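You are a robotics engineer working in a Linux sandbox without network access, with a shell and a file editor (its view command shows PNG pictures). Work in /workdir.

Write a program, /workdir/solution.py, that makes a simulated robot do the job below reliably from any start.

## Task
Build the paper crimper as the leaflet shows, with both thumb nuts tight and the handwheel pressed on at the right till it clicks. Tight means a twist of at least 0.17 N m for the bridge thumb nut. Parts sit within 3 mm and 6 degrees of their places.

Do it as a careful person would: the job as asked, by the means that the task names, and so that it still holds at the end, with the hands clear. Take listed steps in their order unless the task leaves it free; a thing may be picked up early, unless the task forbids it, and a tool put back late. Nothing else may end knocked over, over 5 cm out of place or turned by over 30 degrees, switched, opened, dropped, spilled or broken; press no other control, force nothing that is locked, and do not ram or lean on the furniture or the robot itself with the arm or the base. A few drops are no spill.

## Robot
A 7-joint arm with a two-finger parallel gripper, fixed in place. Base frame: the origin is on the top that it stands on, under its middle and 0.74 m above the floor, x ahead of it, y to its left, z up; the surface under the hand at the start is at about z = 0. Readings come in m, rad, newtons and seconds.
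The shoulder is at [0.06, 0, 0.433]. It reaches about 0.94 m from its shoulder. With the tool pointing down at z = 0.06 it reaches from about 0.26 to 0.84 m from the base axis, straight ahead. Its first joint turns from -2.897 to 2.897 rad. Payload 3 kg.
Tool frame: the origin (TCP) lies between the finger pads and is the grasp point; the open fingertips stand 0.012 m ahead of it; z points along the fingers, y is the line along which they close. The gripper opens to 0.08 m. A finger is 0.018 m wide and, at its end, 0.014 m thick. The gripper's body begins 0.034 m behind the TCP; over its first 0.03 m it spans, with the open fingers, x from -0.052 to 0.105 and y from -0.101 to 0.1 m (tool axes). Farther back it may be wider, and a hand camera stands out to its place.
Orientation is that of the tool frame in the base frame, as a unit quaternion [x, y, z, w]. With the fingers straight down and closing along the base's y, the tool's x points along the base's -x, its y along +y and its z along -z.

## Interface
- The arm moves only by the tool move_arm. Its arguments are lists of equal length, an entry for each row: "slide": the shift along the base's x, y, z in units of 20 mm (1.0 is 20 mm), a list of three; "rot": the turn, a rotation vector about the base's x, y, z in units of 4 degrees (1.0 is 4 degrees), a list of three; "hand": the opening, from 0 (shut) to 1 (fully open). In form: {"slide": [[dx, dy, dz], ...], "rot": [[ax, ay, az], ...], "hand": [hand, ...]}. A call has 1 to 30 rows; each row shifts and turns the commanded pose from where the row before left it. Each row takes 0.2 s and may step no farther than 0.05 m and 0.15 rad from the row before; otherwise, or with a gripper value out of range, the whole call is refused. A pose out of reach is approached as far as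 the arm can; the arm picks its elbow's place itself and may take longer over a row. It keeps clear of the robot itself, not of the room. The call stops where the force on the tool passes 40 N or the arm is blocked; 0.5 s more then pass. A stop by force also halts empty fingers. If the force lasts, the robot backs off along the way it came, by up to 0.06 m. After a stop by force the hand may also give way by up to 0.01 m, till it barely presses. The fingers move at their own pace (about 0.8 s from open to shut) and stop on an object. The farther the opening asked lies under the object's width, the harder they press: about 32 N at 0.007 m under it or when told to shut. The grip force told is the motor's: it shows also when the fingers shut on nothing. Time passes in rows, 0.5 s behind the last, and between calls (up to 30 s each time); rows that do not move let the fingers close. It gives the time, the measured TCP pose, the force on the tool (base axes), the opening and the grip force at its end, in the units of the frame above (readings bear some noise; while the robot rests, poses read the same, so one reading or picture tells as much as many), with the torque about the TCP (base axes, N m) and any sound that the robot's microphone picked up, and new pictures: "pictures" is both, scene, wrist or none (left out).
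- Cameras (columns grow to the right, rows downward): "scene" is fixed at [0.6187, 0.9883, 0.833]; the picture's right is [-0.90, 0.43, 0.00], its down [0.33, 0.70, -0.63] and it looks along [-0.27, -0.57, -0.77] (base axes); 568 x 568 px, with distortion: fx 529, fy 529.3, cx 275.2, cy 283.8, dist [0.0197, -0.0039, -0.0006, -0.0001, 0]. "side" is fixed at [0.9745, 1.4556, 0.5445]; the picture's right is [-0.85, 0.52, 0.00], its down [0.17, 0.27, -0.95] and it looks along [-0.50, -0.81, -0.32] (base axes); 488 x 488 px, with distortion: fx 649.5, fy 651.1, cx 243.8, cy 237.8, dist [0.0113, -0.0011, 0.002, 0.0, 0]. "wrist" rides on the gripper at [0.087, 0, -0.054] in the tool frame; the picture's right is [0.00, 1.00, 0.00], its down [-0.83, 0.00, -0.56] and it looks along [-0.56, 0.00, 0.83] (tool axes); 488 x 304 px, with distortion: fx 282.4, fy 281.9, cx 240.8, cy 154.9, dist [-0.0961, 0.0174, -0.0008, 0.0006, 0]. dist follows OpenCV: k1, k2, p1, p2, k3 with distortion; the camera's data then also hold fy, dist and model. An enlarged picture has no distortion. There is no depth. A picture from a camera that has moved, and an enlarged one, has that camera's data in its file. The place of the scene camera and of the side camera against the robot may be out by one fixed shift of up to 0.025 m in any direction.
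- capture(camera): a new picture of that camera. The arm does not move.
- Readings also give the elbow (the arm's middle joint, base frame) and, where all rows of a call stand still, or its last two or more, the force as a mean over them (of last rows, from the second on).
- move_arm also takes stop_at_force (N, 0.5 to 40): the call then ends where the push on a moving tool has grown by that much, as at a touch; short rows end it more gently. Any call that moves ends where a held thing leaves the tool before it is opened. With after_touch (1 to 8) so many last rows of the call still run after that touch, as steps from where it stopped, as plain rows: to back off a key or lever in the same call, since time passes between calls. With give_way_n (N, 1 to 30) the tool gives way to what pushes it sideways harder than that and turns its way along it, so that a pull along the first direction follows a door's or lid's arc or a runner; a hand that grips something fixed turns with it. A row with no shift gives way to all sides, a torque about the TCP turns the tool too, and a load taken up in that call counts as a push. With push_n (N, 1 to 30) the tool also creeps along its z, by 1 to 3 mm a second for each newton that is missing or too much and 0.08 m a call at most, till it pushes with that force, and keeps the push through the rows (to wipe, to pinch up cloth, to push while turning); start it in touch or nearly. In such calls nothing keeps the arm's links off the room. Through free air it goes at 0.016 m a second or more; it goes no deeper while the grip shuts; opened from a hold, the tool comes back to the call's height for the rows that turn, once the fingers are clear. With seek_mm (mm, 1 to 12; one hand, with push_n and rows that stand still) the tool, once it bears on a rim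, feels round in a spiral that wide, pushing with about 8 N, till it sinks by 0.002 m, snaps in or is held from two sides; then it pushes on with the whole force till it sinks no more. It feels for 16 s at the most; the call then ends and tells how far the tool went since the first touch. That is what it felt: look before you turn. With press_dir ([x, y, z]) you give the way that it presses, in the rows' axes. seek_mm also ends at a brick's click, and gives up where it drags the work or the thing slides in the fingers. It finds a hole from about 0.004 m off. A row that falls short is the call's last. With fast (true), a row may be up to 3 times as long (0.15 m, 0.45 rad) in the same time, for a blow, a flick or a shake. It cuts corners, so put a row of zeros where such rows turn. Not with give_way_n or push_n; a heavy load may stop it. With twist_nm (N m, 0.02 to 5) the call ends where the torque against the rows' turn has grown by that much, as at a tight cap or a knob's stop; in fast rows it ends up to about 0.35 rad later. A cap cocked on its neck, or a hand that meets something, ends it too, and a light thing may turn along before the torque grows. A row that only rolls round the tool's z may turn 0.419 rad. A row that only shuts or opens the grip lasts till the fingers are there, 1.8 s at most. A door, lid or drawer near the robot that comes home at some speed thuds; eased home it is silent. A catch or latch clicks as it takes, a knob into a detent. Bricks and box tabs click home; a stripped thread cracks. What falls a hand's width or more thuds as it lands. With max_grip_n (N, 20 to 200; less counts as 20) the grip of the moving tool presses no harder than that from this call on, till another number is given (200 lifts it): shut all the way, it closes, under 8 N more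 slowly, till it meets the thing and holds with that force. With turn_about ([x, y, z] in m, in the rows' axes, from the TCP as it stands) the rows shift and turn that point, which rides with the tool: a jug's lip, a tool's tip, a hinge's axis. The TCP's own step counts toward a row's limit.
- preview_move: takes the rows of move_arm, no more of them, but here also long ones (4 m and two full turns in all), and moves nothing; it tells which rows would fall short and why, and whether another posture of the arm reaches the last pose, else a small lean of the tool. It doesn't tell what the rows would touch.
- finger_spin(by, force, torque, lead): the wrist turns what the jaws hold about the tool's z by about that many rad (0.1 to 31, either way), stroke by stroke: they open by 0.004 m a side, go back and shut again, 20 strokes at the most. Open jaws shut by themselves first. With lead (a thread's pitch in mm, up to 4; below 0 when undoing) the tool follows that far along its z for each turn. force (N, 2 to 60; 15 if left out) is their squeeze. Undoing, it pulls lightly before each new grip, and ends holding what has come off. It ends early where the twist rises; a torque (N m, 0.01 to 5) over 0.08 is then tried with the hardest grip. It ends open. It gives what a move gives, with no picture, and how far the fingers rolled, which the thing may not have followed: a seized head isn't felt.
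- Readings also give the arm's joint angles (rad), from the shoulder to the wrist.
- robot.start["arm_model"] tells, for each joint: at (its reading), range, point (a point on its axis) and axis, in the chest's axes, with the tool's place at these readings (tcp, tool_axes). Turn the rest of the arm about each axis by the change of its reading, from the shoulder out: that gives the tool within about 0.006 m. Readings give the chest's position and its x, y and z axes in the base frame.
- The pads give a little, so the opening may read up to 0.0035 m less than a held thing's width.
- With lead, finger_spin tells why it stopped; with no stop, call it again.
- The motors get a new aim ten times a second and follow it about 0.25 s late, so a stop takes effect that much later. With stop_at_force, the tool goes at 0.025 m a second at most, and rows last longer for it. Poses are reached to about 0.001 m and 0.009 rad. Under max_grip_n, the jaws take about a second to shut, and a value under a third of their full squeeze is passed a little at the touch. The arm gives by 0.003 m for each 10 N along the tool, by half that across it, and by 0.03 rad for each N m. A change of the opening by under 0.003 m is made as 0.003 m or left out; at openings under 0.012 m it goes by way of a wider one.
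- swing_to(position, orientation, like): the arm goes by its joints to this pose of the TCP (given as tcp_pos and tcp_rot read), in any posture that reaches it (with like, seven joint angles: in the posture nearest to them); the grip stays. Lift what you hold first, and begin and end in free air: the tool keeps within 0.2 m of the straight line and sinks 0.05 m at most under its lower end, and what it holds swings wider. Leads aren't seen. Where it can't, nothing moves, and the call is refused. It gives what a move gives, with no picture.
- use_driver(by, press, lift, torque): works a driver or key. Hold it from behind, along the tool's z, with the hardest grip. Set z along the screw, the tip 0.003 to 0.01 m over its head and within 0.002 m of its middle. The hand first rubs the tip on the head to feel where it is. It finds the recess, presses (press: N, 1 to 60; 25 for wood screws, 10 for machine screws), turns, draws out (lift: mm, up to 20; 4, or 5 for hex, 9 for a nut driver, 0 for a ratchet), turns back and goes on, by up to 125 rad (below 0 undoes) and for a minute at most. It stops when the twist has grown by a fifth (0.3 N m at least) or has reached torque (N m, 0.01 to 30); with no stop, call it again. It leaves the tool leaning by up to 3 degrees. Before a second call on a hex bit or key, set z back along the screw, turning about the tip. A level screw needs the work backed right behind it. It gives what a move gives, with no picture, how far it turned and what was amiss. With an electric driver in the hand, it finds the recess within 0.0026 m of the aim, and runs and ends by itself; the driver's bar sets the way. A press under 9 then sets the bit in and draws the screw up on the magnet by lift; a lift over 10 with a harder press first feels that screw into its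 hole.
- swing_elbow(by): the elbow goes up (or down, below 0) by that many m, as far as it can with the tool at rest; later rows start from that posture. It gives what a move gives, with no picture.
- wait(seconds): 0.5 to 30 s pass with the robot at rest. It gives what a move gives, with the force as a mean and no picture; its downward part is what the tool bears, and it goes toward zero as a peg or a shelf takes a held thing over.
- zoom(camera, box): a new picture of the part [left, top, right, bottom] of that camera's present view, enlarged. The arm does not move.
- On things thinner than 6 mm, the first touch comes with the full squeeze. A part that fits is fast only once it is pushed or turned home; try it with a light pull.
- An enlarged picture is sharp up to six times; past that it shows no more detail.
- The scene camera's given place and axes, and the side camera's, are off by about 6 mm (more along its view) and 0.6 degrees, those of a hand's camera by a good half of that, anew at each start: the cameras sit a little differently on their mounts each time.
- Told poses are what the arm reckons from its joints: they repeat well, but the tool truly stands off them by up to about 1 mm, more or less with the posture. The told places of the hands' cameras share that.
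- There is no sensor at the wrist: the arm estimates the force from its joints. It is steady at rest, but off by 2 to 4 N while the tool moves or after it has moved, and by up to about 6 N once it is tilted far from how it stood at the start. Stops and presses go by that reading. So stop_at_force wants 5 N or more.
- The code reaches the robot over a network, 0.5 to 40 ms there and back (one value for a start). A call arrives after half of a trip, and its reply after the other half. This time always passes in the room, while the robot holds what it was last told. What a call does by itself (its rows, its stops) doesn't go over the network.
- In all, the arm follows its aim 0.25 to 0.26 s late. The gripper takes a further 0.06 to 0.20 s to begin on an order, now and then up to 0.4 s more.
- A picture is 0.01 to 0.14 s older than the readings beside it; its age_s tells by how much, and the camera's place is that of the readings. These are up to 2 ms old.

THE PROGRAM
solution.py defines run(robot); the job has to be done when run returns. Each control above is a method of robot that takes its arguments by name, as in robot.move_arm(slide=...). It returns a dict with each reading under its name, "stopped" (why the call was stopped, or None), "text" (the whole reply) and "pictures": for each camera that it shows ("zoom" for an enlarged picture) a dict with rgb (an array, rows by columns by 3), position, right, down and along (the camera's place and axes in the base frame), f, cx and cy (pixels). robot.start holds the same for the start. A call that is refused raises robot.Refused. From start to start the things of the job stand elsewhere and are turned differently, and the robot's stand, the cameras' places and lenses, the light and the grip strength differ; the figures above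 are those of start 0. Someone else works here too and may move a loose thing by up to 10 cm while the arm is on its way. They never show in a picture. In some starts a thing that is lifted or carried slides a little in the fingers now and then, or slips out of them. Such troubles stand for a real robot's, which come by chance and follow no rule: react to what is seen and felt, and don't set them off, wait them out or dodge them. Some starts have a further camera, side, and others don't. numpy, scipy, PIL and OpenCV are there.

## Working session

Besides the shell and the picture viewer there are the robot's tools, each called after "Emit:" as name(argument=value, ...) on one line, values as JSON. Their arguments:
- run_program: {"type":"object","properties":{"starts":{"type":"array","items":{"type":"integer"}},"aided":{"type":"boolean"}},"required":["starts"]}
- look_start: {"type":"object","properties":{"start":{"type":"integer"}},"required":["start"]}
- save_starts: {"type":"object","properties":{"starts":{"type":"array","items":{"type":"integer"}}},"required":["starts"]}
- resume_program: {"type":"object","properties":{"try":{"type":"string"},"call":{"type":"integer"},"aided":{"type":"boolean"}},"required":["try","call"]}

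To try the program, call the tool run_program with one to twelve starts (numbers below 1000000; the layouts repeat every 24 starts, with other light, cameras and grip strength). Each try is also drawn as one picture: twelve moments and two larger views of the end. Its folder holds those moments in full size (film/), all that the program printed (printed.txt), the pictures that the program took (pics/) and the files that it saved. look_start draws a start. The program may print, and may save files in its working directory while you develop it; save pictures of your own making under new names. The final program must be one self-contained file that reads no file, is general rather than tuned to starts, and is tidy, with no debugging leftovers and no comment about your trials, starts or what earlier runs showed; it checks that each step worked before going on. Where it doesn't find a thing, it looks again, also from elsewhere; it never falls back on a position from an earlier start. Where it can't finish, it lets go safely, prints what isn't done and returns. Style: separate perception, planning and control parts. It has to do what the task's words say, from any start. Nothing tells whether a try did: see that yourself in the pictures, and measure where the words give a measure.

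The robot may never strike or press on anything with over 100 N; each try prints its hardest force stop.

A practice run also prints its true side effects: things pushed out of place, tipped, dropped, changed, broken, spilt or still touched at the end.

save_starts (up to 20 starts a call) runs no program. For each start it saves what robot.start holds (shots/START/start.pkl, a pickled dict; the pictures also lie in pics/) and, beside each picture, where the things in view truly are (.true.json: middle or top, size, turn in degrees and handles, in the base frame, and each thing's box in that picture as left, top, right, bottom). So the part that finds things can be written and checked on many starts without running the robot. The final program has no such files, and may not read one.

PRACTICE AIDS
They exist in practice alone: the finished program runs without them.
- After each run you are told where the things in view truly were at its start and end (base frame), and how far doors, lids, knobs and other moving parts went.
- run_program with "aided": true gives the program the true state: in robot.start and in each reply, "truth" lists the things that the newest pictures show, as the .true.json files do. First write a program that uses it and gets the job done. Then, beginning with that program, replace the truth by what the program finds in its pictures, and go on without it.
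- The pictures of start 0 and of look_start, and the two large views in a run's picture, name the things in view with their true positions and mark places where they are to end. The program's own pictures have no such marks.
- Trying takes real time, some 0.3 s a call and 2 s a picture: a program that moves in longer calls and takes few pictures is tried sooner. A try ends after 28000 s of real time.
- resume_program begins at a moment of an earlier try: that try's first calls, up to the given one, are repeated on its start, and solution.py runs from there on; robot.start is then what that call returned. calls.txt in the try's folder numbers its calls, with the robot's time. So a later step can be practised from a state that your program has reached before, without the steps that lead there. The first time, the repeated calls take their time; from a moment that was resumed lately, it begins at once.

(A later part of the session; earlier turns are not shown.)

```bash
cd /workdir; cat src/c_vision.py src/d_search.py
```

```text
# ================================================================================================
# Perception: pictures, and models fitted to their edges
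# ================================================================================================

def logarithm(rgb):
    return np.log(np.asarray(rgb, np.float32) + 10)


def blue_mask(rgb):
    """The large blue areas of a picture: the mat."""
    logs = cv2.blur(logarithm(rgb), (3, 3))
    mask = ((logs[..., 2] - logs[..., 0] > 0.3) & (logs[..., 1] - logs[..., 0] > 0.1))
    mask = cv2.morphologyEx(mask.astype(np.uint8), cv2.MORPH_OPEN, np.ones((5, 5), np.uint8))
    _, labels, stats, _ = cv2.connectedComponentsWithStats(mask)
    areas = stats[1:, cv2.CC_STAT_AREA]
    return np.isin(labels, 1 + np.flatnonzero(areas > max(0.15 * areas.max(initial=0), 1500)))


class View:
    """A pinhole picture and its camera. The mat's colour serves as its white balance."""

    def __init__(self, rgb, camera, focal, centre, mat_colour):
        self.rgb, self.camera, self.mat_colour = rgb, camera, mat_colour
        self.focal, self.centre = focal, np.asarray(centre, float)
        self.size = np.array(rgb.shape[1::-1])

    @classmethod
    def of(cls, picture, correction, mat_colour):
        rgb, focal, cx, cy = picture["rgb"], picture["f"], picture["cx"], picture["cy"]
        if picture.get("dist") is not None:
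            lens = np.array([[focal, 0, cx], [0, picture.get("fy", focal), cy], [0, 0, 1]])
            ideal = np.array([[focal, 0, cx], [0, focal, cy], [0, 0, 1]])
            maps = cv2.initUndistortRectifyMap(lens, np.array(picture["dist"], float), None, ideal,
                                               rgb.shape[1::-1], cv2.CV_32FC1)
            rgb = cv2.remap(rgb, *maps, cv2.INTER_CUBIC, borderMode=cv2.BORDER_REPLICATE)
        return cls(rgb, camera_pose(picture) @ correction, focal, (cx, cy), mat_colour)

    @property
    def eye(self):
        return self.camera[:3, 3]

    @cached_property
    def tone(self):
        return cv2.GaussianBlur(16 * np.sqrt(self.rgb.astype(np.float32) + 12), (0, 0), 0.9)

    @cached_property
    def grain(self):
        steps = np.linalg.norm(self.tone[::3, 2:] - self.tone[::3, :-2], axis=2)
        return float(np.clip(np.median(steps), 1.3, 3.5))

    def project(self, points):
        """Pixels and depths."""
        local = (points - self.eye) @ self.camera[:3, :3]
        depths = np.maximum(local[..., 2:], 1e-3)
        return self.centre + self.focal * local[..., :2] / depths, depths[..., 0]

    def ground(self, pixels, height):
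        """Where the rays through these pixels meet a level plane."""
        rays = np.column_stack([(pixels - self.centre) / self.focal, np.ones(len(pixels))])
        rays = rays @ self.camera[:3, :3].T
        return self.eye + rays * ((height - self.eye[2]) / np.minimum(rays[:, 2], -0.02))[:, None]

    def shows(self, pixels, border=4):
        return ((pixels >= border) & (pixels <= self.size - 1 - border)).all(-1)

    def pixel_size(self, point):
        return float(self.project(point)[1]) / self.focal

    def shrunk(self, factor):
        if factor > 0.85:
            return self
        rgb = cv2.resize(self.rgb, None, fx=factor, fy=factor, interpolation=cv2.INTER_AREA)
        return View(rgb, self.camera, self.focal * factor, (self.centre + 0.5) * factor - 0.5,
                    self.mat_colour)

    def cropped(self, points, margin):
        """The part of the picture that shows these points and a margin (in m) around them."""
        pixels, depths = self.project(points)
        margin = margin * self.focal / max(depths.min(), 0.05)
        left, top = np.clip(pixels.min(0) - margin, 0, self.size - 16).astype(int)
        right, bottom = np.maximum(pixels.max(0) + margin, (left + 16, top + 16)).astype(int)
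        return View(self.rgb[top:bottom, left:right], self.camera, self.focal,
                    self.centre - (left, top), self.mat_colour)

    def sharpened(self, details):
        """This view, enlarged, with enlarged pictures of the same camera pasted in."""
        focal = np.median([detail.focal for detail in details])
        size = np.rint(self.size * focal / self.focal).astype(int)
        centre = (self.centre + 0.5) * focal / self.focal - 0.5
        canvas = np.zeros((size[1], size[0], 3), np.uint8)
        for view in (self, *details):
            scale = focal / view.focal
            warp = np.column_stack([scale * np.eye(2), centre - scale * view.centre])
            cv2.warpAffine(view.rgb, warp, tuple(map(int, size)), canvas, cv2.INTER_CUBIC,
                           cv2.BORDER_TRANSPARENT)
        return View(canvas, self.camera, focal, centre, self.mat_colour)

    def read(self, image, pixels):
        """An image's values at these pixels; zero outside the picture."""
        column, row = np.moveaxis(np.clip(np.rint(pixels), 0, self.size - 1).astype(int), -1, 0)
        return image[row, column] * self.shows(pixels, 0)

    @cached_property
    def colours(self):
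        """How well each pixel goes with each colour, from 0 to 1."""
        red, green, blue = cv2.split(cv2.blur(logarithm(self.rgb), (3, 3)) - self.mat_colour)
        light = (red + green + blue) / 3
        redness, yellowness = red - green - 0.3, green - blue - 0.33
        warmth = redness + yellowness
        plain = ramp(warmth, -0.5, -0.3) * ramp(warmth, 0.4, 0.22)
        return {"red": ramp(redness, 0.3, 0.5) * ramp(redness - yellowness, 0.1, 0.3),
                "pink": ramp(redness - yellowness, 0.1, 0.25) * ramp(warmth, 0, 0.15),
                "gold": ramp(yellowness, 0.2, 0.4) * ramp(redness - yellowness, 0.2, 0),
                "blue": ramp(warmth, -0.3, -0.45),
                "black": plain * ramp(light, 0.25, -0.2),
                "bright": plain * ramp(light, -0.7, -0.25)}

    @cached_property
    def edge_maps(self):
        """For each of eight directions, how strong an edge of that direction lies near a pixel."""
        across = cv2.Sobel(self.tone, cv2.CV_32F, 1, 0, scale=0.25)
        down = cv2.Sobel(self.tone, cv2.CV_32F, 0, 1, scale=0.25)
        xx, yy, xy = (across ** 2).sum(2), (down ** 2).sum(2), (across * down).sum(2)
        strength = np.maximum(np.hypot(xx - yy, 2 * xy) ** 0.5 - self.grain, 0)
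        strength /= strength + 6 + self.grain
        direction = np.arctan2(2 * xy, xx - yy) / 2
        return np.array([cv2.GaussianBlur(strength * np.cos(direction - k * np.pi / 8) ** 8,
                                          (0, 0), 0.8) for k in range(8)])

    def outline(self, body, placing):
        """The mask of the pixels that a body covers."""
        mask = np.zeros(self.rgb.shape[:2], np.uint8)
        for hull in body.hulls:
            pixels = np.clip(self.project(carry(placing, hull.points))[0], -1e4, 1e4)
            cv2.fillConvexPoly(mask, cv2.convexHull(np.rint(pixels * 16).astype(np.int32)), 1, shift=4)
        return mask

    def samples(self, shape, placing, blockers=()):
        """The edge points of a shape that can be seen: places, pixels and normals in the picture."""
        index = shape.visible(carry(inverse(placing), self.eye))
        points = carry(placing, shape.points[index])
        free = unhidden(points, self.eye, blockers)
        points, tangents = points[free], shape.tangents[index[free]] @ placing[:3, :3].T
        pixels = self.project(points)[0]
        along = unit(self.project(points + 1e-4 * tangents)[0] - pixels)
        return points, pixels, along[:, ::-1] * (1, -1)


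def unhidden(points, eye, blockers):
    """Which points no blocker (a body and its pose) hides from the eye."""
    free = np.ones(len(points), bool)
    for body, placing in blockers:
        back = inverse(placing)
        local, origin = carry(back, points), carry(back, eye)
        misses = np.linalg.norm(np.cross(unit(local - origin), body.middle - origin), axis=1)
        index = np.flatnonzero(free & (misses < body.radius))
        if len(index):
            free[index] = ~body.hides(local[index], origin)
    return free


def camera_pose(picture):
    return from_axes(picture["position"], picture["right"], picture["down"], picture["along"])


def edge_offsets(view, pixels, normals, reach):
    """How far along its normal each sample has an edge in the picture, and how clear that is."""
    steps = np.arange(-reach - 2, reach + 3.0)
    along = normals[:, ::-1] * (-1, 1)
    spots = (pixels[:, None, None] + steps[:, None, None] * normals[:, None, None]
             + spread(3, 1.5)[:, None] * along[:, None, None])
    spots = spots.astype(np.float32).reshape(len(pixels), -1, 2)
    tones = cv2.remap(view.tone, spots, None, cv2.INTER_LINEAR, borderMode=cv2.BORDER_REPLICATE)
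    tones = tones.reshape(len(pixels), len(steps), -1, 3).mean(2)
    slopes = np.linalg.norm(tones[:, 2:] - tones[:, :-2], axis=2)
    before, peak, after = slopes[:, :-2], slopes[:, 1:-1], slopes[:, 2:]
    offsets = steps[2:-2] + 0.5 * (before - after) / np.minimum(before - 2 * peak + after, -1e-6)
    is_edge = (peak >= before) & (peak > after) & (peak > 1.8 * view.grain)
    offsets = np.where(is_edge, offsets, 0)
    merit = is_edge * np.sqrt(peak) * np.exp(-0.5 * (offsets / (0.6 * reach)) ** 2)
    best = np.arange(len(pixels)), merit.argmax(1)
    return offsets[best], is_edge[best] * np.minimum(1, peak[best] / (6 * view.grain))


def stiffness(millimetres, degrees, axes=np.eye(4)):
    """The weight matrix of a pose that is known this well along and about the given axes."""
    deviations = np.concatenate([np.multiply(millimetres, MM), np.radians(degrees)])
    rotation = np.kron(np.eye(2), axes[:3, :3])
    return rotation @ np.diag(deviations ** -2.0) @ rotation.T


@dataclass
class Fit:
    pose: np.ndarray
    weight: np.ndarray     # what the pictures say about the pose, as a weight matrix
    support: float         # the share of the model's edges that the pictures confirm
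    colour: float          # the share of its outline that has the right colour
    spill: float           # the same for a band around the outline
    seen: float            # the share of its edges that is neither hidden nor out of the picture

    @property
    def quality(self):
        contrast = max(self.colour - self.spill, 0) ** 2
        return (self.support + 0.4 * contrast * (1 - self.support)) * min(1.0, 0.2 + self.colour)


def evidence(view, kind, placing, blockers, slack):
    """The weight matrix and the pull that a picture's edges put on a model's pose."""
    points, pixels, normals = view.samples(kind.shape, placing, blockers)
    inside = view.shows(pixels)
    if inside.sum() < 10:
        return np.zeros((6, 6)), np.zeros(6)
    points, pixels, normals = points[inside], pixels[inside], normals[inside]
    pixel = view.pixel_size(points.mean(0))
    reach = int(np.clip(np.ceil(slack / pixel), 2, 24))
    offsets, clarity = edge_offsets(view, pixels, normals, reach)
    rates = np.column_stack([normals * view.focal, -((pixels - view.centre) * normals).sum(1)])
    rates = (rates / view.project(points)[1][:, None]) @ view.camera[:3, :3].T
    # Blur makes a thing look a little bigger or smaller than it is: a seventh unknown.
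    outward = pixels - pixels.mean(0)
    swelling = (outward * normals).sum(1) / np.linalg.norm(outward, axis=1).mean()
    rates = np.column_stack([rates, np.cross(points - placing[:3, 3], rates), swelling])
    blur = np.hypot(0.3, 0.1 * MM / pixel) + 0.25 * (reach - 2)
    trust = clarity / (1 + (offsets / (0.3 * reach)) ** 2) * 40 / max(len(points), 200) / blur ** 2
    weight, pull = rates.T @ (rates * trust[:, None]), rates.T @ (trust * offsets)
    shared = weight[:6, 6] / (weight[6, 6] + blur ** -2)
    return weight[:6, :6] - np.outer(shared, weight[6, :6]), pull[:6] - shared * pull[6]


def fit(views, kind, guess, prior, blockers=(), expected=None, slack=2.5 * MM):
    """Moves a model onto the edges in the pictures, from a guess that is off by up to slack."""
    expected = guess if expected is None else expected
    placing = guess
    for share in (1, 0.8, 0.6, 0.45, 0.3, 0.2, 0.1, 0, 0, 0):
        weight, pull = map(sum, zip(*[evidence(view, kind, placing, blockers, share * slack)
                                      for view in views]))
        pull = pull - prior @ difference(expected, placing)
        placing = nudged(placing, np.linalg.solve(weight + prior, pull))
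    return Fit(placing, weight, *agreement(views, kind, placing, blockers))


def agreement(views, kind, placing, blockers=()):
    """Support, colour, spill and seen share (see Fit) of a model at a pose."""
    results = []
    for view in views:
        view = view.cropped(carry(placing, kind.shape.corners), 12 * MM)
        _, pixels, normals = view.samples(kind.shape, placing, blockers)
        inside = view.shows(pixels)
        if inside.sum() < 10:
            continue
        pixel = view.pixel_size(carry(placing, kind.shape.middle))
        near = max(0.8, 0.3 * MM / pixel)
        offsets, clarity = edge_offsets(view, pixels[inside], normals[inside], int(near) + 2)
        support = np.mean(np.sqrt(clarity) * ramp(np.abs(offsets), 1.5 * near, 0.75 * near))
        outline = view.outline(kind.shape, placing)
        band = np.ones((2 * int(1 + MM / pixel) + 1,) * 2, np.uint8)
        core = np.argwhere(cv2.erode(outline, band))[::5, ::-1]
        ring = np.argwhere(cv2.dilate(outline, band, iterations=2) > cv2.dilate(outline, band))[::5, ::-1]
        depth = pixel * view.focal - kind.shape.radius / 2
        shares = []
        for area in (core, ring):
            local = np.column_stack([(area - view.centre) / view.focal, np.ones(len(area))]) * depth
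            area = area[unhidden(carry(view.camera, local), view.eye, blockers)]
            shares.append(view.read(view.colours[kind.colour], area).sum() / max(len(area), 1))
        total = len(kind.shape.visible(carry(inverse(placing), view.eye)))
        results.append((support, *shares, inside.sum() / total))
    if not results:
        return 0.0, 0.0, 0.0, 0.0
    results = np.array(results)
    return *np.average(results[:, :3], axis=0, weights=results[:, 3]), results[:, 3].max()


# ================================================================================================
# Perception: searching pictures for things
# ================================================================================================

def sweep(view, kind, placings, shifts, blockers=(), known=None):
    """Scores each placing at each shift by the edges and the colour that it would meet."""
    maps, colour = view.edge_maps, view.colours[kind.colour]
    if known is not None:
        maps, colour = np.where(known, 0.15, maps), np.where(known, 0.4, colour)
    maps = np.pad(maps, ((0, 0), (1, 1), (1, 1)), constant_values=0.1)
    scores = np.zeros((len(placings), len(shifts)))
    for row, placing in enumerate(placings):
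        points, _, normals = view.samples(kind.shape, placing, blockers)
        if len(points) < 20:
            continue
        chosen = np.linspace(0, len(points) - 1, min(len(points), 110)).astype(int)
        channels = np.rint(np.arctan2(*normals[chosen].T[::-1]) * 8 / np.pi).astype(int) % 8
        pixels = view.project(points[chosen] + shifts[:, None])[0]
        pixels = np.clip(np.rint(pixels) + 1, 0, view.size + 1).astype(int)
        members = np.eye(8)[channels]
        counts = members.sum(0)
        means = maps[channels, pixels[..., 1], pixels[..., 0]] @ members / np.maximum(counts, 1)
        edges = np.exp(np.log(means + 0.05) @ (counts ** 0.7) / (counts ** 0.7).sum())
        filling = carry(placing, kind.shape.filling)
        filling = filling[unhidden(filling, view.eye, blockers)]
        tint = view.read(colour, view.project(filling + shifts[:, None])[0])
        scores[row] = edges * (0.2 + tint.sum(1) / max(len(filling), 1))
    return scores


def search_step(kind):
    return float(np.clip(kind.shape.radius / 9, 1.8 * MM, 4.5 * MM))


def lying(kind, up, yaw, floor):
    """The pose of a kind that rests on a level floor with its middle over the origin."""
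    tipping = pose(turn=(np.pi, 0, 0)) if up[2] < -0.99 else pose(
        turn=unit(np.cross(up, UP)) * np.arccos(np.clip(up[2], -1, 1)))
    placing = turned(UP, yaw) @ tipping
    middle = carry(placing, kind.shape.middle)
    return shifted(placing, (-middle[0], -middle[1], floor + kind.depth(up)))


def ways_to_lie(kind, rests, floor):
    placings = []
    for up in rests:
        span = 180 if any(np.allclose(twin[:3, :3] @ up, up) for twin in kind.twins) else 360
        count = np.radians(span) * kind.shape.radius / (1.6 * search_step(kind))
        if kind.spindle is not None and abs(kind.spindle @ up) > 0.9:
            count = 1
        level = floor + (kind.stand / 2 if up is kind.rests[0] else 0)
        placings += [lying(kind, up, yaw, level)
                     for yaw in np.linspace(0, span, int(np.ceil(count)), endpoint=False)]
    return placings


def straightened(kind, placing, degrees=2.5):
    """The same pose without the spin that a round thing doesn't show, and level if nearly so."""
    if kind.spindle is not None:
        across = np.cross(UP, placing[:3, :3] @ kind.spindle)
        if np.linalg.norm(across) > 0.07:
            across = placing[:3, :3].T @ across * (1 if kind.spindle[0] else -1)
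            placing = placing @ pose(turn=kind.spindle * np.arctan2(
                np.cross(AXIS_Y, across) @ kind.spindle, across[1]))
    up = placing[:3, :3] @ np.round(placing[2, :3])
    if up[2] / max(np.linalg.norm(up), 1e-9) > np.cos(np.radians(degrees)) and np.linalg.norm(up) < 1.1:
        placing = about_middle(kind, placing, np.cross(up, UP))
    return placing


def best_guesses(kind, candidates, places):
    """From scored poses, the best few orientations at each of the best few places."""
    groups = []
    for _, placing in sorted(candidates, key=lambda candidate: -candidate[0]):
        middle = carry(placing, kind.shape.middle)
        group = next((group for group in groups if np.linalg.norm(
            carry(group[0], kind.shape.middle) - middle) < 0.8 * kind.shape.radius), None)
        if group is None:
            groups += [[placing]] if len(groups) < places else []
        elif len(group) < 4 and all(kind.mismatch(placing, other)[1] > 28 for other in group):
            group.append(placing)
    return groups


def promising(view, kind, spots, known):
    """The spots that have the kind's colour, with edges of crossing directions around them."""
    size = max(int(kind.shape.radius / view.pixel_size(spots.mean(0))), 3)
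    pixels = view.project(spots)[0]
    tint = view.read(cv2.blur(view.colours[kind.colour] * ~known, (size, size)), pixels)
    busy = np.array([view.read(cv2.blur(edges * ~known, (2 * size, 2 * size)), pixels)
                     for edges in view.edge_maps])
    crossing = np.minimum(busy, np.maximum(np.roll(busy, 3, 0), np.roll(busy, 4, 0))).max(0)
    merit = ramp(tint, 0.12, 0.45) * crossing
    best = np.argsort(-merit)[:7000]
    return spots[best[merit[best] > 0.001]]


def search(view, kind, spots, blockers=(), places=1, floor=MAT_TOP, rests=None):
    """Fits of a kind that lies with its middle near one of the spots, the best first."""
    step = search_step(kind)
    placings = ways_to_lie(kind, rests or kind.rests, floor)
    height = carry(placings[0], kind.shape.middle)[2]
    spots = np.column_stack([spots, np.full(len(spots), height)])
    spots = spots[view.shows(view.project(spots)[0], 0)]
    if not len(spots):
        return []
    view = view.cropped(spots, kind.shape.radius + 0.02)
    coarse = view.shrunk(2.2 * view.pixel_size(spots.mean(0)) / step)
    known = np.zeros(coarse.rgb.shape[:2], bool)
    for body, placing in blockers if floor == MAT_TOP else ():
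        known |= cv2.dilate(coarse.outline(body, placing), None) > 0
    spots = promising(coarse, kind, spots, known)
    cell = 0.3 * np.linalg.norm(view.eye - spots.mean(0)) if len(spots) else 1
    cells = np.floor((spots - spots.min(0, initial=9)) / cell) @ (1, 1000, 0)
    candidates = []
    for number in np.unique(cells):
        group = spots[cells == number] * (1, 1, 0)
        centre = group.mean(0)
        here = [shifted(placing, centre) for placing in placings]
        scores = sweep(coarse, kind, here, group - centre, known=known)
        best = scores.argmax(0)
        for column in np.argsort(-scores.max(0))[:150]:
            candidates.append((scores[best[column], column], shifted(placings[best[column]], group[column])))
        for row, column in enumerate(scores.argmax(1)):
            candidates.append((scores[row, column], shifted(placings[row], group[column])))
    prior = stiffness((15, 15, 4), (5, 5, 20))
    groups = [[fit([view], kind, guess, prior, blockers, slack=1.5 * step) for guess in group]
              for group in best_guesses(kind, candidates, places)]
    fits = [max(group, key=lambda found: found.quality + 0.1 * (kind.tilt(found.pose) < 25))
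            for group in groups]
    return sorted(fits, key=lambda found: -found.quality)


def refit(views, kind, placings, shifts, prior, blockers):
    """The best fit that starts from the first placing, or from another placing and a shift."""
    middle = carry(placings[0], kind.shape.middle)
    step = max(search_step(kind) / 2, 1.2 * MM)
    views = [view.cropped(carry(placings[0], kind.shape.corners), 0.03) for view in views]
    scores = sum(sweep(view.shrunk(2.2 * view.pixel_size(middle) / step), kind, placings, shifts, blockers)
                 for view in views)
    guesses = [placings[0]]
    for row, column in zip(*np.unravel_index(np.argsort(-scores, axis=None)[:200], scores.shape)):
        guess = shifted(placings[row], shifts[column])
        if len(guesses) < 6 and not any(kind.matches(guess, other) for other in guesses):
            guesses.append(guess)
    fits = [fit(views, kind, guess, prior, blockers, slack=1.5 * step) for guess in guesses]
    return max(fits, key=lambda found: found.quality + 0.02 * (found is fits[0]))


def about_middle(kind, placing, turn):
    middle = carry(placing, kind.shape.middle)
    return pose(middle, turn) @ pose(-middle) @ placing


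def refit_loose(views, kind, guess, floors, blockers):
    """The fit of a thing near the guess: at rest on one of the floors, unless it is clearly not."""
    angle = min(12, 0.25 / kind.shape.radius)
    turns = [(0, 0, 0)] + [np.radians(angle) * count * axis
                           for axis in np.eye(3) for count in (1, -1, 2.3, -2.3)]
    placings = [about_middle(kind, guess, turn) for turn in turns]
    if kind is DRIVE_ROLLER:
        placings += [placing @ HALF_TURN for placing in placings]
    steps = spread(6 * MM, 1.5 * MM)
    free = refit(views, kind, placings, grid(steps, steps, steps), stiffness((9, 9, 4), (6, 6, 15)), blockers)
    level = straightened(kind, free.pose, 15)
    ray = carry(level, kind.shape.middle) - views[-1].eye
    rises = level[2, 3] - kind.depth(level[2, :3]) - np.array(floors)
    resting = [fit(views, kind, shifted(level, -rise * ray / min(ray[2], -0.05)),
                   stiffness((3, 3, 0.2), (0.2, 0.2, 5)), blockers) for rise in rises]
    sunk = free.pose[2, 3] - kind.depth(free.pose[2, :3]) < min(floors) - 3 * MM
    return max(resting + [free] * (not sunk), key=lambda found: found.quality - 0.07 * (found is free))


def refit_held(view, kind, tool, in_hand, blockers):
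    """The fit of a held thing, which may have sagged between the pads, or been pushed along them.

    One picture tells little of depth, so a shift other than downward needs strong evidence."""
    placings = [tool @ turned(AXIS_Y, pitch) @ in_hand for pitch in sorted(spread(28, 4), key=abs)]
    steps = spread(14 * MM, MM)
    closing = tool[:3, 1]
    level = unit(np.cross(UP, closing))
    axes = from_axes(tool[:3, 3], level, closing, np.cross(level, closing))
    still = fit([view], kind, placings[0], stiffness((0.15, 0.6, 0.3), (0.5, 0.5, 0.5), axes), blockers)
    sagged = refit([view], kind, placings, np.outer(steps, axes[:3, 2]),
                   stiffness((0.15, 0.6, 3), (0.7, 3, 0.7), axes), blockers)
    pushed = refit([view], kind, placings, grid(steps, [0], steps) @ axes[:3, :3].T,
                   stiffness((2, 0.6, 2), (0.7, 3, 0.7), axes), blockers)
    return max([(still, 0), (sagged, 0.06), (pushed, 0.2)], key=lambda pair: pair[0].quality - pair[1])[0]


def refit_frame(view, kind, guess, prior, blockers, slack):
    first = fit([view], kind, guess, prior, blockers, slack=slack)
    return fit([view], kind, first.pose, prior, blockers, guess, 1.2 * MM)


def catch_frame(view, guess, blockers):
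    """The fit of the bare frame in the picture of a camera that isn't calibrated yet."""
    placings = [guess @ turned(UP, yaw) for yaw in (0, -3, 3)]
    steps = spread(0.02, 2 * MM)
    shifts = grid(steps, steps, [0]) @ view.camera[:3, :3].T
    rough = refit([view], FRAME, placings, shifts, stiffness((8, 8, 8), (0.7, 0.7, 2)), blockers)
    return refit_frame(view, FRAME, rough.pose, stiffness((8, 8, 8), (2, 2, 2)), blockers, 2.5 * MM)


def refit_seated(view, step, frame, blockers):
    """The fit of a part that is in its seat, or on the last stretch of its way there."""
    way = frame[:3, :3] @ step.way[-1] * MM
    shifts = np.linspace(0 * way, way, int(np.linalg.norm(way) / MM))
    seat, prior = frame @ step.seat, stiffness((1, 1, 2), (2, 2, 2), frame)
    short = refit([view], step.kind, [seat], shifts, prior, blockers)
    home = fit([view], step.kind, seat, stiffness((0.5, 0.5, 0.3), (1, 1, 1), frame), blockers)
    return short if short.quality > home.quality + 0.12 else home


def calibrate(sightings, things, camera_prior, wobble):
    """A camera's correction and the things' poses that explain best what it has seen.

    sightings are (view, number of the thing, fit), things are (pose, prior), and wobble is how
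    much, in m and rad, the camera's told pose errs from one picture to the next."""
    weight = block_diag(camera_prior, *[prior for _, prior in things])
    pull = np.zeros(len(weight))
    for view, number, found in sightings:
        axes, arm = view.camera[:3, :3], found.pose[:3, 3] - view.eye
        lever = np.block([[axes, np.cross(axes.T, arm).T], [np.zeros((3, 3)), axes]])
        doubt = inverse(found.weight + np.eye(6)) + lever @ np.diag(np.repeat(wobble, 3) ** 2) @ lever.T
        rates = np.zeros((6, len(weight)))
        rates[:, :6] = -lever
        rates[:, 6 * number + 6:6 * number + 12] = np.eye(6)
        weight += rates.T @ inverse(doubt) @ rates
        pull += rates.T @ inverse(doubt) @ difference(things[number][0], found.pose)
    correction, *changes = np.linalg.solve(weight, pull).reshape(-1, 6)
    poses = [nudged(placing, change) for (placing, _), change in zip(things, changes)]
    return pose(correction[:3], correction[3:]), poses


def calibrate_on_frame(shots, frame):
    """The wrist camera's correction and the frame's pose, from views and their blockers."""
    fits = [catch_frame(view, frame, blockers) for view, blockers in shots]
    for again in (True, False):
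        enough = max(0.5, 0.85 * max(found.support for found in fits))
        sightings = [(view, 0, found) for (view, _), found in zip(shots, fits) if found.support > enough]
        if len(sightings) < 3:
            raise Setback("the frame isn't seen from enough sides")
        correction, (placing,) = calibrate(sightings, [(frame, stiffness((20, 20, 1), (0.2, 0.2, 5)))],
                                           stiffness((3, 3, 3), (0.5, 0.5, 0.5)), (0.3 * MM, 1e-3))
        for number, (view, blockers) in enumerate(shots * again):
            expected = view.camera @ inverse(view.camera @ correction) @ placing
            found = refit_frame(view, FRAME, expected, stiffness((4, 4, 4), (1, 1, 1)), blockers, 2 * MM)
            fits[number] = max(fits[number], found, key=lambda found: found.support)
    return correction, placing


def spots_around(place, radius, kind):
    steps = spread(radius, search_step(kind))
    offsets = grid(steps, steps)
    return place[:2] + offsets[np.linalg.norm(offsets, axis=1) <= radius]


def spots_on(mat, margin, step):
    """Places on the mat and within a margin around it."""
    local = grid(spread(MAT_HALF[0] + margin, step), spread(MAT_HALF[1] + margin, step), [0])
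    return carry(mat, local)[:, :2]


def find_mat(view):
    pixels = np.argwhere(blue_mask(view.rgb))[:, ::-1]
    if len(pixels) < 3000:
        return None
    centre, sides, angle = cv2.minAreaRect(view.ground(pixels, MAT_TOP)[:, :2].astype(np.float32))
    guess = pose((*centre, 0)) @ turned(UP, angle + 90 * (sides[1] > sides[0]))
    return fit([view], MAT, guess, stiffness((50, 50, 0.02), (0.01, 0.01, 5)), slack=0.04).pose


def find_leaflet(view, mat):
    """The leaflet's pose beside one of the mat's long sides, or None."""
    pink = cv2.GaussianBlur(view.colours["pink"], (0, 0), 0.005 / view.pixel_size(mat[:3, 3]))
    around = np.array([(0, 0), (0, 0.05), (-0.05, 0.015), (0.05, 0.015)])
    spots = LEAFLET_PATCHES[:, None] + around
    spots = carry(LEAFLET_FACE, np.concatenate([spots, np.zeros((*spots.shape[:2], 1))], axis=2))
    shifts = grid(spread(0.3, 0.007), 0.33 + spread(0.17, 0.007), [0])
    best = (2.5, None)
    for side, yaw in itertools.product((mat, mat @ HALF_TURN), spread(36, 3)):
        points = carry(side, carry(turned(UP, yaw), spots) + shifts[:, None, None])
        values = view.read(pink, view.project(points)[0])
        scores = (values[..., 0] - values[..., 1:].mean(2)).sum(1)
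        if scores.max() > best[0]:
            best = scores.max(), side @ pose(shifts[scores.argmax()]) @ turned(UP, yaw)
    return best[1]
```

```bash
cd /workdir; cat src/e_world.py src/g_control.py
```

```text
# ================================================================================================
# Perception: the cameras, and what is known of the bench
# ================================================================================================

class Eyes:
    """The cameras, with what has been learnt of their mounts and colours."""

    def __init__(self, robot, tool):
        self.robot = robot
        self.lenses = robot.start["pictures"]
        self.corrections = {name: np.eye(4) for name in self.lenses}
        self.mat_colours = {}
        self.told_mount = inverse(tool) @ camera_pose(self.lenses["wrist"])

    @property
    def mount(self):
        """The wrist camera in the tool frame."""
        return self.told_mount @ self.corrections["wrist"]

    def whole(self, name):
        picture = self.robot.capture(camera=name)["pictures"][name]
        if name not in self.mat_colours:
            mask = blue_mask(picture["rgb"])
            if mask.sum() < 3000:
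                raise Setback(f"the {name} camera doesn't see the mat")
            self.mat_colours[name] = np.median(logarithm(picture["rgb"])[mask], axis=0)
        return View.of(picture, self.corrections[name], self.mat_colours[name])

    def enlarged(self, name, corner, far_corner):
        size = np.array(self.lenses[name]["rgb"].shape[1::-1])
        half = np.clip((far_corner - corner) / 2, size / 12, size / 2)
        middle = np.clip((corner + far_corner) / 2, half, size - half)
        box = [int(value) for value in (*(middle - half), *(middle + half))]
        picture = self.robot.zoom(camera=name, box=box)["pictures"]["zoom"]
        return View.of(picture, self.corrections[name], self.mat_colours[name])

    def close_up(self, tool, points, margin):
        """The wrist camera's picture of these points and a margin (in m) around them."""
        lens = self.lenses["wrist"]
        whole = View(lens["rgb"], tool @ self.mount, lens["f"], (lens["cx"], lens["cy"]), None)
        pixels, depths = whole.project(points)
        margins = margin * whole.focal / np.maximum(depths, 0.05)[:, None]
        return self.enlarged("wrist", *np.clip([(pixels - margins).min(0), (pixels + margins).max(0)],
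                                               0, whole.size))

    def mosaic(self, name, whole, points):
        """A fixed camera's picture, sharpened by enlarged tiles wherever it shows the points."""
        side = 0.4 * whole.size[0]
        pixels = whole.project(points)[0]
        pixels = pixels[whole.shows(pixels, 0)]
        tiles = []
        while len(pixels) > 0.01 * len(points) and len(tiles) < 8:
            starts = np.linspace(0, whole.size[0] - side, 13)
            corners = grid(starts, starts)
            inside = (np.abs(pixels - corners[:, None] - side / 2) < side / 2 - 3).all(2)
            best = (inside @ (1 / np.maximum(inside.sum(0), 1))).argmax()
            tiles.append(self.enlarged(name, corners[best], corners[best] + side))
            pixels = pixels[~inside[best]]
        return whole.sharpened(tiles) if tiles else whole


@dataclass(eq=False)
class Thing:
    kind: Kind
    pose: np.ndarray
    quality: float = 1.0      # how sure it is that the thing is there
    doubt: float = 0.0        # how far its place may be off

    @property
    def middle(self):
        return carry(self.pose, self.kind.shape.middle)

    @property
    def corners(self):
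        return carry(self.pose, self.kind.shape.corners)

    def overlaps(self, other):
        mine, theirs = (thing.kind.boxes.placed(thing.pose) for thing in (self, other))
        return min(mine.distances(other.middle).min(), theirs.distances(self.middle).min()) < 2 * MM


class World:
    """Where the things on the bench are, as far as the cameras have shown it."""

    def __init__(self):
        self.mat = self.leaflet = self.frame = None
        self.done = 0                 # how many of the steps are done
        self.loose = []
        self.ruled_out = []           # what a close look showed not to be there
        self.stray = None             # the place from which a part has gone, till it is looked for
        self.bare = np.zeros((0, 3))  # places on the mat, with the radius that is free around them

    def things(self, apart_from=None):
        return [thing for thing in (self.frame, *self.loose) if thing not in (None, apart_from)]

    def blockers(self, apart_from=None):
        """What can hide things from a camera."""
        fixed = [(PLINTH_BODY, np.eye(4)), (RAIL_BODY, self.mat), (LEAFLET_BODY, self.leaflet)]
        return ([(body, placing) for body, placing in fixed if placing is not None]
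                + [(thing.kind.shape, thing.pose) for thing in self.things(apart_from)])

    def obstacles(self, apart_from=None):
        """What the hand has to keep clear of, beside the mat and the table."""
        boxes = PLINTH_BOXES + (RAIL_BOXES.grown(2 * MM) + SURROUNDINGS).placed(self.mat)
        boxes += (LEAFLET_STRIP.placed(self.mat) if self.leaflet is None
                  else LEAFLET_BOXES.grown(12 * MM).placed(self.leaflet))
        for thing in self.things(apart_from):
            boxes += thing.kind.boxes.grown(thing.doubt).placed(thing.pose)
        return boxes

    @contextmanager
    def without(self, things):
        """Leaves these loose things out for a while, to plan as if they were gone."""
        loose, self.loose = self.loose, [thing for thing in self.loose if thing not in things]
        try:
            yield
        finally:
            self.loose = loose

    def neighbours(self, thing, radius):
        """The other loose things near a thing, the nearest first."""
        distances = {other: np.linalg.norm(other.middle - thing.middle) for other in self.loose}
        return [other for other in sorted(self.loose, key=distances.get)
                if other is not thing and distances[other] < radius]

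    def steps_left(self, kind):
        return [step for step in STEPS[self.done:] if step.kind is kind]

    def leads(self, kind):
        """Where things of this kind seem to be, the likeliest first."""
        return sorted((thing for thing in self.loose if thing.kind is kind),
                      key=lambda thing: -thing.quality)

    def rule_out(self, thing):
        self.loose.remove(thing)
        self.ruled_out.append(thing)
        self.stray = thing.middle

    def note_step_done(self):
        self.done += 1
        self.frame.kind = assembly(self.done)
        self.loose = [thing for thing in self.loose if self.steps_left(thing.kind)]

    def off_mat(self, place):
        return (np.abs(carry(inverse(self.mat), place)[:2]) - MAT_HALF).max()

    def floors(self, thing):
        """The heights on which a thing may rest where it is."""
        if self.frame.kind.boxes.placed(self.frame.pose).distances(thing.middle * (1, 1, 0.01)).min() < 0.01:
            return [MAT_TOP, MAT_TOP + FRAME_FLOOR]
        outside = self.off_mat(thing.middle)
        on_mat = sorted({MAT_TOP, MAT_TOP + thing.kind.stand})
        return [0.0] * int(outside > -0.012) + on_mat * int(outside < 0.012)

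    def likelihood(self, kind, placing):
        """Parts are mostly on the mat, and mostly upright."""
        return ((1 - 0.3 * ramp(self.off_mat(placing[:3, 3]), 0.03, 0.12))
                * (1 - 0.15 * (kind.tilt(placing) > 25)))

    def read_bench(self, view):
        """Finds the mat and the leaflet in a fixed camera's picture."""
        mat = find_mat(view)
        if mat is None:
            raise Setback("the mat isn't seen")
        self.leaflet = find_leaflet(view, mat)
        behind = np.zeros(3) if self.leaflet is None else self.leaflet[:3, 3]
        self.mat = mat if carry(inverse(mat), behind)[1] > 0 else mat @ HALF_TURN

    def read_frame(self, view, spots, doubt):
        """Searches a picture for the frame, and tells whether it is there."""
        kind = assembly(self.done)
        fits = [found for found in search(view, kind, spots, places=2) if found.support > 0.4]
        if fits:
            found = fits[0].pose
            place = view.ground(view.project(found[None, :3, 3])[0], MAT_TOP)[0]
            level = pose(place) @ turned(UP, heading(found[:3, 0]))
            self.frame = Thing(kind, level, doubt=doubt)
        return bool(fits)

    def read_parts(self, view, kind, spots, floor=MAT_TOP):
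        """Searches a picture for loose parts of a kind."""
        wanted = len(self.steps_left(kind))
        fits = search(view, kind, spots, self.blockers(), wanted + 2, floor)
        leads = [Thing(kind, found.pose, found.quality * self.likelihood(kind, found.pose), 3 * MM)
                 for found in fits]
        for lead in sorted(leads, key=lambda thing: -thing.quality):
            known = self.things() + [thing for thing in self.ruled_out if thing.kind is kind]
            enough = 0.3 if len(self.leads(kind)) < wanted else 0.7
            if lead.quality > enough and not any(map(lead.overlaps, known)):
                self.loose.append(lead)

    def read_all_parts(self, view):
        """Searches a fixed camera's picture anew for all the parts that are still wanted."""
        self.loose, self.stray = [], None
        for kind in filter(self.steps_left, PART_KINDS):
            self.read_parts(view, kind, spots_on(self.mat, 0.1, search_step(kind)))

    def read_bare_places(self, view):
        cell = 4 * MM
        local = grid(spread(MAT_HALF[0] + cell, cell), spread(MAT_HALF[1] + cell, cell), [MAT_TOP])
        points = carry(self.mat, local)
        blue = view.read(view.colours["blue"], view.project(points)[0]) > 0.3
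        blue = blue.astype(np.uint8).reshape(len(np.unique(local[:, 0])), -1)
        room = cv2.distanceTransform(cv2.medianBlur(blue, 3), cv2.DIST_L2, 5).ravel() * cell
        self.bare = np.column_stack([points[:, :2], room])[room > 0.02][::3]


# ================================================================================================
# Control: the arm
# ================================================================================================

class Arm:
    """Moves the arm and keeps its latest readings."""

    def __init__(self, robot):
        self.robot = robot
        self.asked = FULL_OPENING
        self.heard = ""           # the sounds since they were last forgotten
        self.read(robot.start)

    def read(self, reply):
        self.tool = pose(reply["tcp_pos"], Rotation.from_quat(reply["tcp_rot"]).as_rotvec())
        self.joints = np.array(reply["joint angles"])
        self.opening, self.squeeze = reply["gripper_width"], reply["grasp_force"]
        self.force = np.array(reply["ft_force"])
        self.stopped = reply["stopped"]
        self.heard += str(reply.get("heard") or "")

    def rows(self, steps):
        return {"slide": (steps[:, :3] / 0.02).tolist(),
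                "rot": (steps[:, 3:] / np.radians(4)).tolist(),
                "hand": [self.asked / FULL_OPENING] * len(steps)}

    def steps_through(self, poses):
        poses = np.array([self.tool, *poses])
        return difference(poses[:-1], poses[1:])

    def move(self, steps, **options):
        """Makes these steps, a row for each. Tells whether nothing stopped it."""
        try:
            self.read(self.robot.move_arm(**self.rows(steps), pictures="none", **options))
        except self.robot.Refused as refusal:
            raise Setback(f"a move was refused: {refusal}") from refusal
        return not self.stopped

    def can_reach(self, *poses):
        return "fall short" not in self.robot.preview_move(**self.rows(self.steps_through(poses)))["text"]

    def swing(self, tool, joints):
        """Goes by the joints to this pose and posture. Tells whether the robot agreed to."""
        orientation = Rotation.from_matrix(tool[:3, :3]).as_quat()
        try:
            self.read(self.robot.swing_to(position=tool[:3, 3].tolist(), like=joints.tolist(),
                                          orientation=orientation.tolist()))
        except self.robot.Refused:
            return False
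        return True

    def follow(self, poses, **options):
        """Goes through these poses, a row for each. Tells whether nothing stopped it."""
        while poses:
            count = int(np.ceil(len(poses) / np.ceil(len(poses) / 27)))
            rows = (between(self.tool, poses[0], 0.049, 0.149) + poses[1:count])[:30]
            if not self.move(self.steps_through(rows), **options):
                return False
            poses = poses[count:]
        return True

    def glide(self, *stations, step=0.012, **options):
        """Goes straight through these poses."""
        legs = zip((self.tool, *stations), stations)
        return self.follow([tool for leg in legs for tool in between(*leg, step, 0.06)], **options)

    def settle(self, goal):
        """Takes out what is left between the tool and a pose that it has come to."""
        distance, angle = apart(self.tool, goal)
        there = distance < 0.25 * MM and angle < 0.3
        return there or self.follow(between(self.tool, goal, 0.01, 0.05) + [goal])

    def spin(self, angle, twist):
        """Screws in what stands between the jaws. Tells whether it met this twist on the way."""
        lead = THREAD_PITCH / MM
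        self.read(self.robot.finger_spin(by=angle, force=60, torque=twist, lead=lead))
        return "torque asked for" in str(self.stopped)

    def push(self, shift, **options):
        """Shifts the aim in small steps, whether or not the tool can follow."""
        count = int(np.linalg.norm(shift) / (1.5 * MM)) + 1
        return self.move(np.tile([*shift / count, 0, 0, 0], (count, 1)), **options)

    def seek(self, direction):
        """Feels round for an opening with what the tool holds, and lets it sink in gently."""
        self.move(np.zeros((3, 6)), push_n=10, seek_mm=4, press_dir=direction.tolist())

    def grip(self, opening):
        self.asked = min(opening, FULL_OPENING)
        for _ in range(3):
            before = self.opening
            self.move(np.zeros((2, 6)))
            there = abs(self.opening - self.asked) < 1.5 * MM or not opening and self.squeeze > 20
            if there or abs(self.opening - before) < 0.5 * MM:
                break


class Pilot:
    """Takes the hand, and what it holds, along the planner's routes."""

    def __init__(self, arm, world, planner):
        self.arm, self.world, self.planner = arm, world, planner
        self.held = None          # the thing in the jaws, with its pose in the tool frame
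        self.width = None         # how wide that thing is between the jaws

    def boxes(self):
        hand = hand_boxes(max(self.arm.opening, self.arm.asked))
        return hand if self.held is None else hand + self.held.kind.boxes.placed(self.held.pose)

    def check(self, arrived=True):
        """After a move: is the held part still there, and was the way free?"""
        if self.held is not None and ("left the tool" in str(self.arm.stopped)
                                      or self.arm.opening < self.width - 6 * MM):
            name, self.held = self.held.kind.name, None
            self.world.stray = self.arm.tool[:3, 3]
            self.arm.grip(self.width + PLAY)
            raise Setback(f"the {name} has left the jaws")
        if not arrived:
            self.world.stray = self.arm.tool[:3, 3]
            self.planner.least_height = min(max(self.planner.least_height, self.arm.tool[2, 3]) + 0.06, 0.35)
            raise Setback("the arm has met something")

    def try_travel(self, goal):
        """Goes to this pose if there is a clear way, and tells whether there was."""
        route = self.planner.route(self.arm.joints, goal, self.boxes())
        if route is None:
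            return False
        self.check(self.arm.follow(route.rise))
        for tool, joints in route.swings:
            before = self.arm.tool, self.arm.joints
            if not self.arm.swing(tool, joints):
                return False
            self.check()
            if self.arm.stopped:
                self.arm.swing(*before)
                self.check(arrived=False)
        self.check(self.arm.follow(route.fall + route.fall[-1:]))
        return apart(self.arm.tool, goal)[0] < 5 * MM

    def travel(self, *goals):
        """Goes to the first of these poses that it can get to."""
        if not any(map(self.try_travel, goals[:10])):
            self.rise()
            raise Setback("there is no clear way")

    def rise(self):
        """Takes the hand a little way up, out of a tight place."""
        self.arm.glide(shifted(self.arm.tool, UP * 0.03), stop_at_force=15)

    def retreat(self):
        """Draws the empty hand back along its fingers."""
        self.check(self.arm.glide(self.arm.tool @ pose((0, 0, -0.04))))
```

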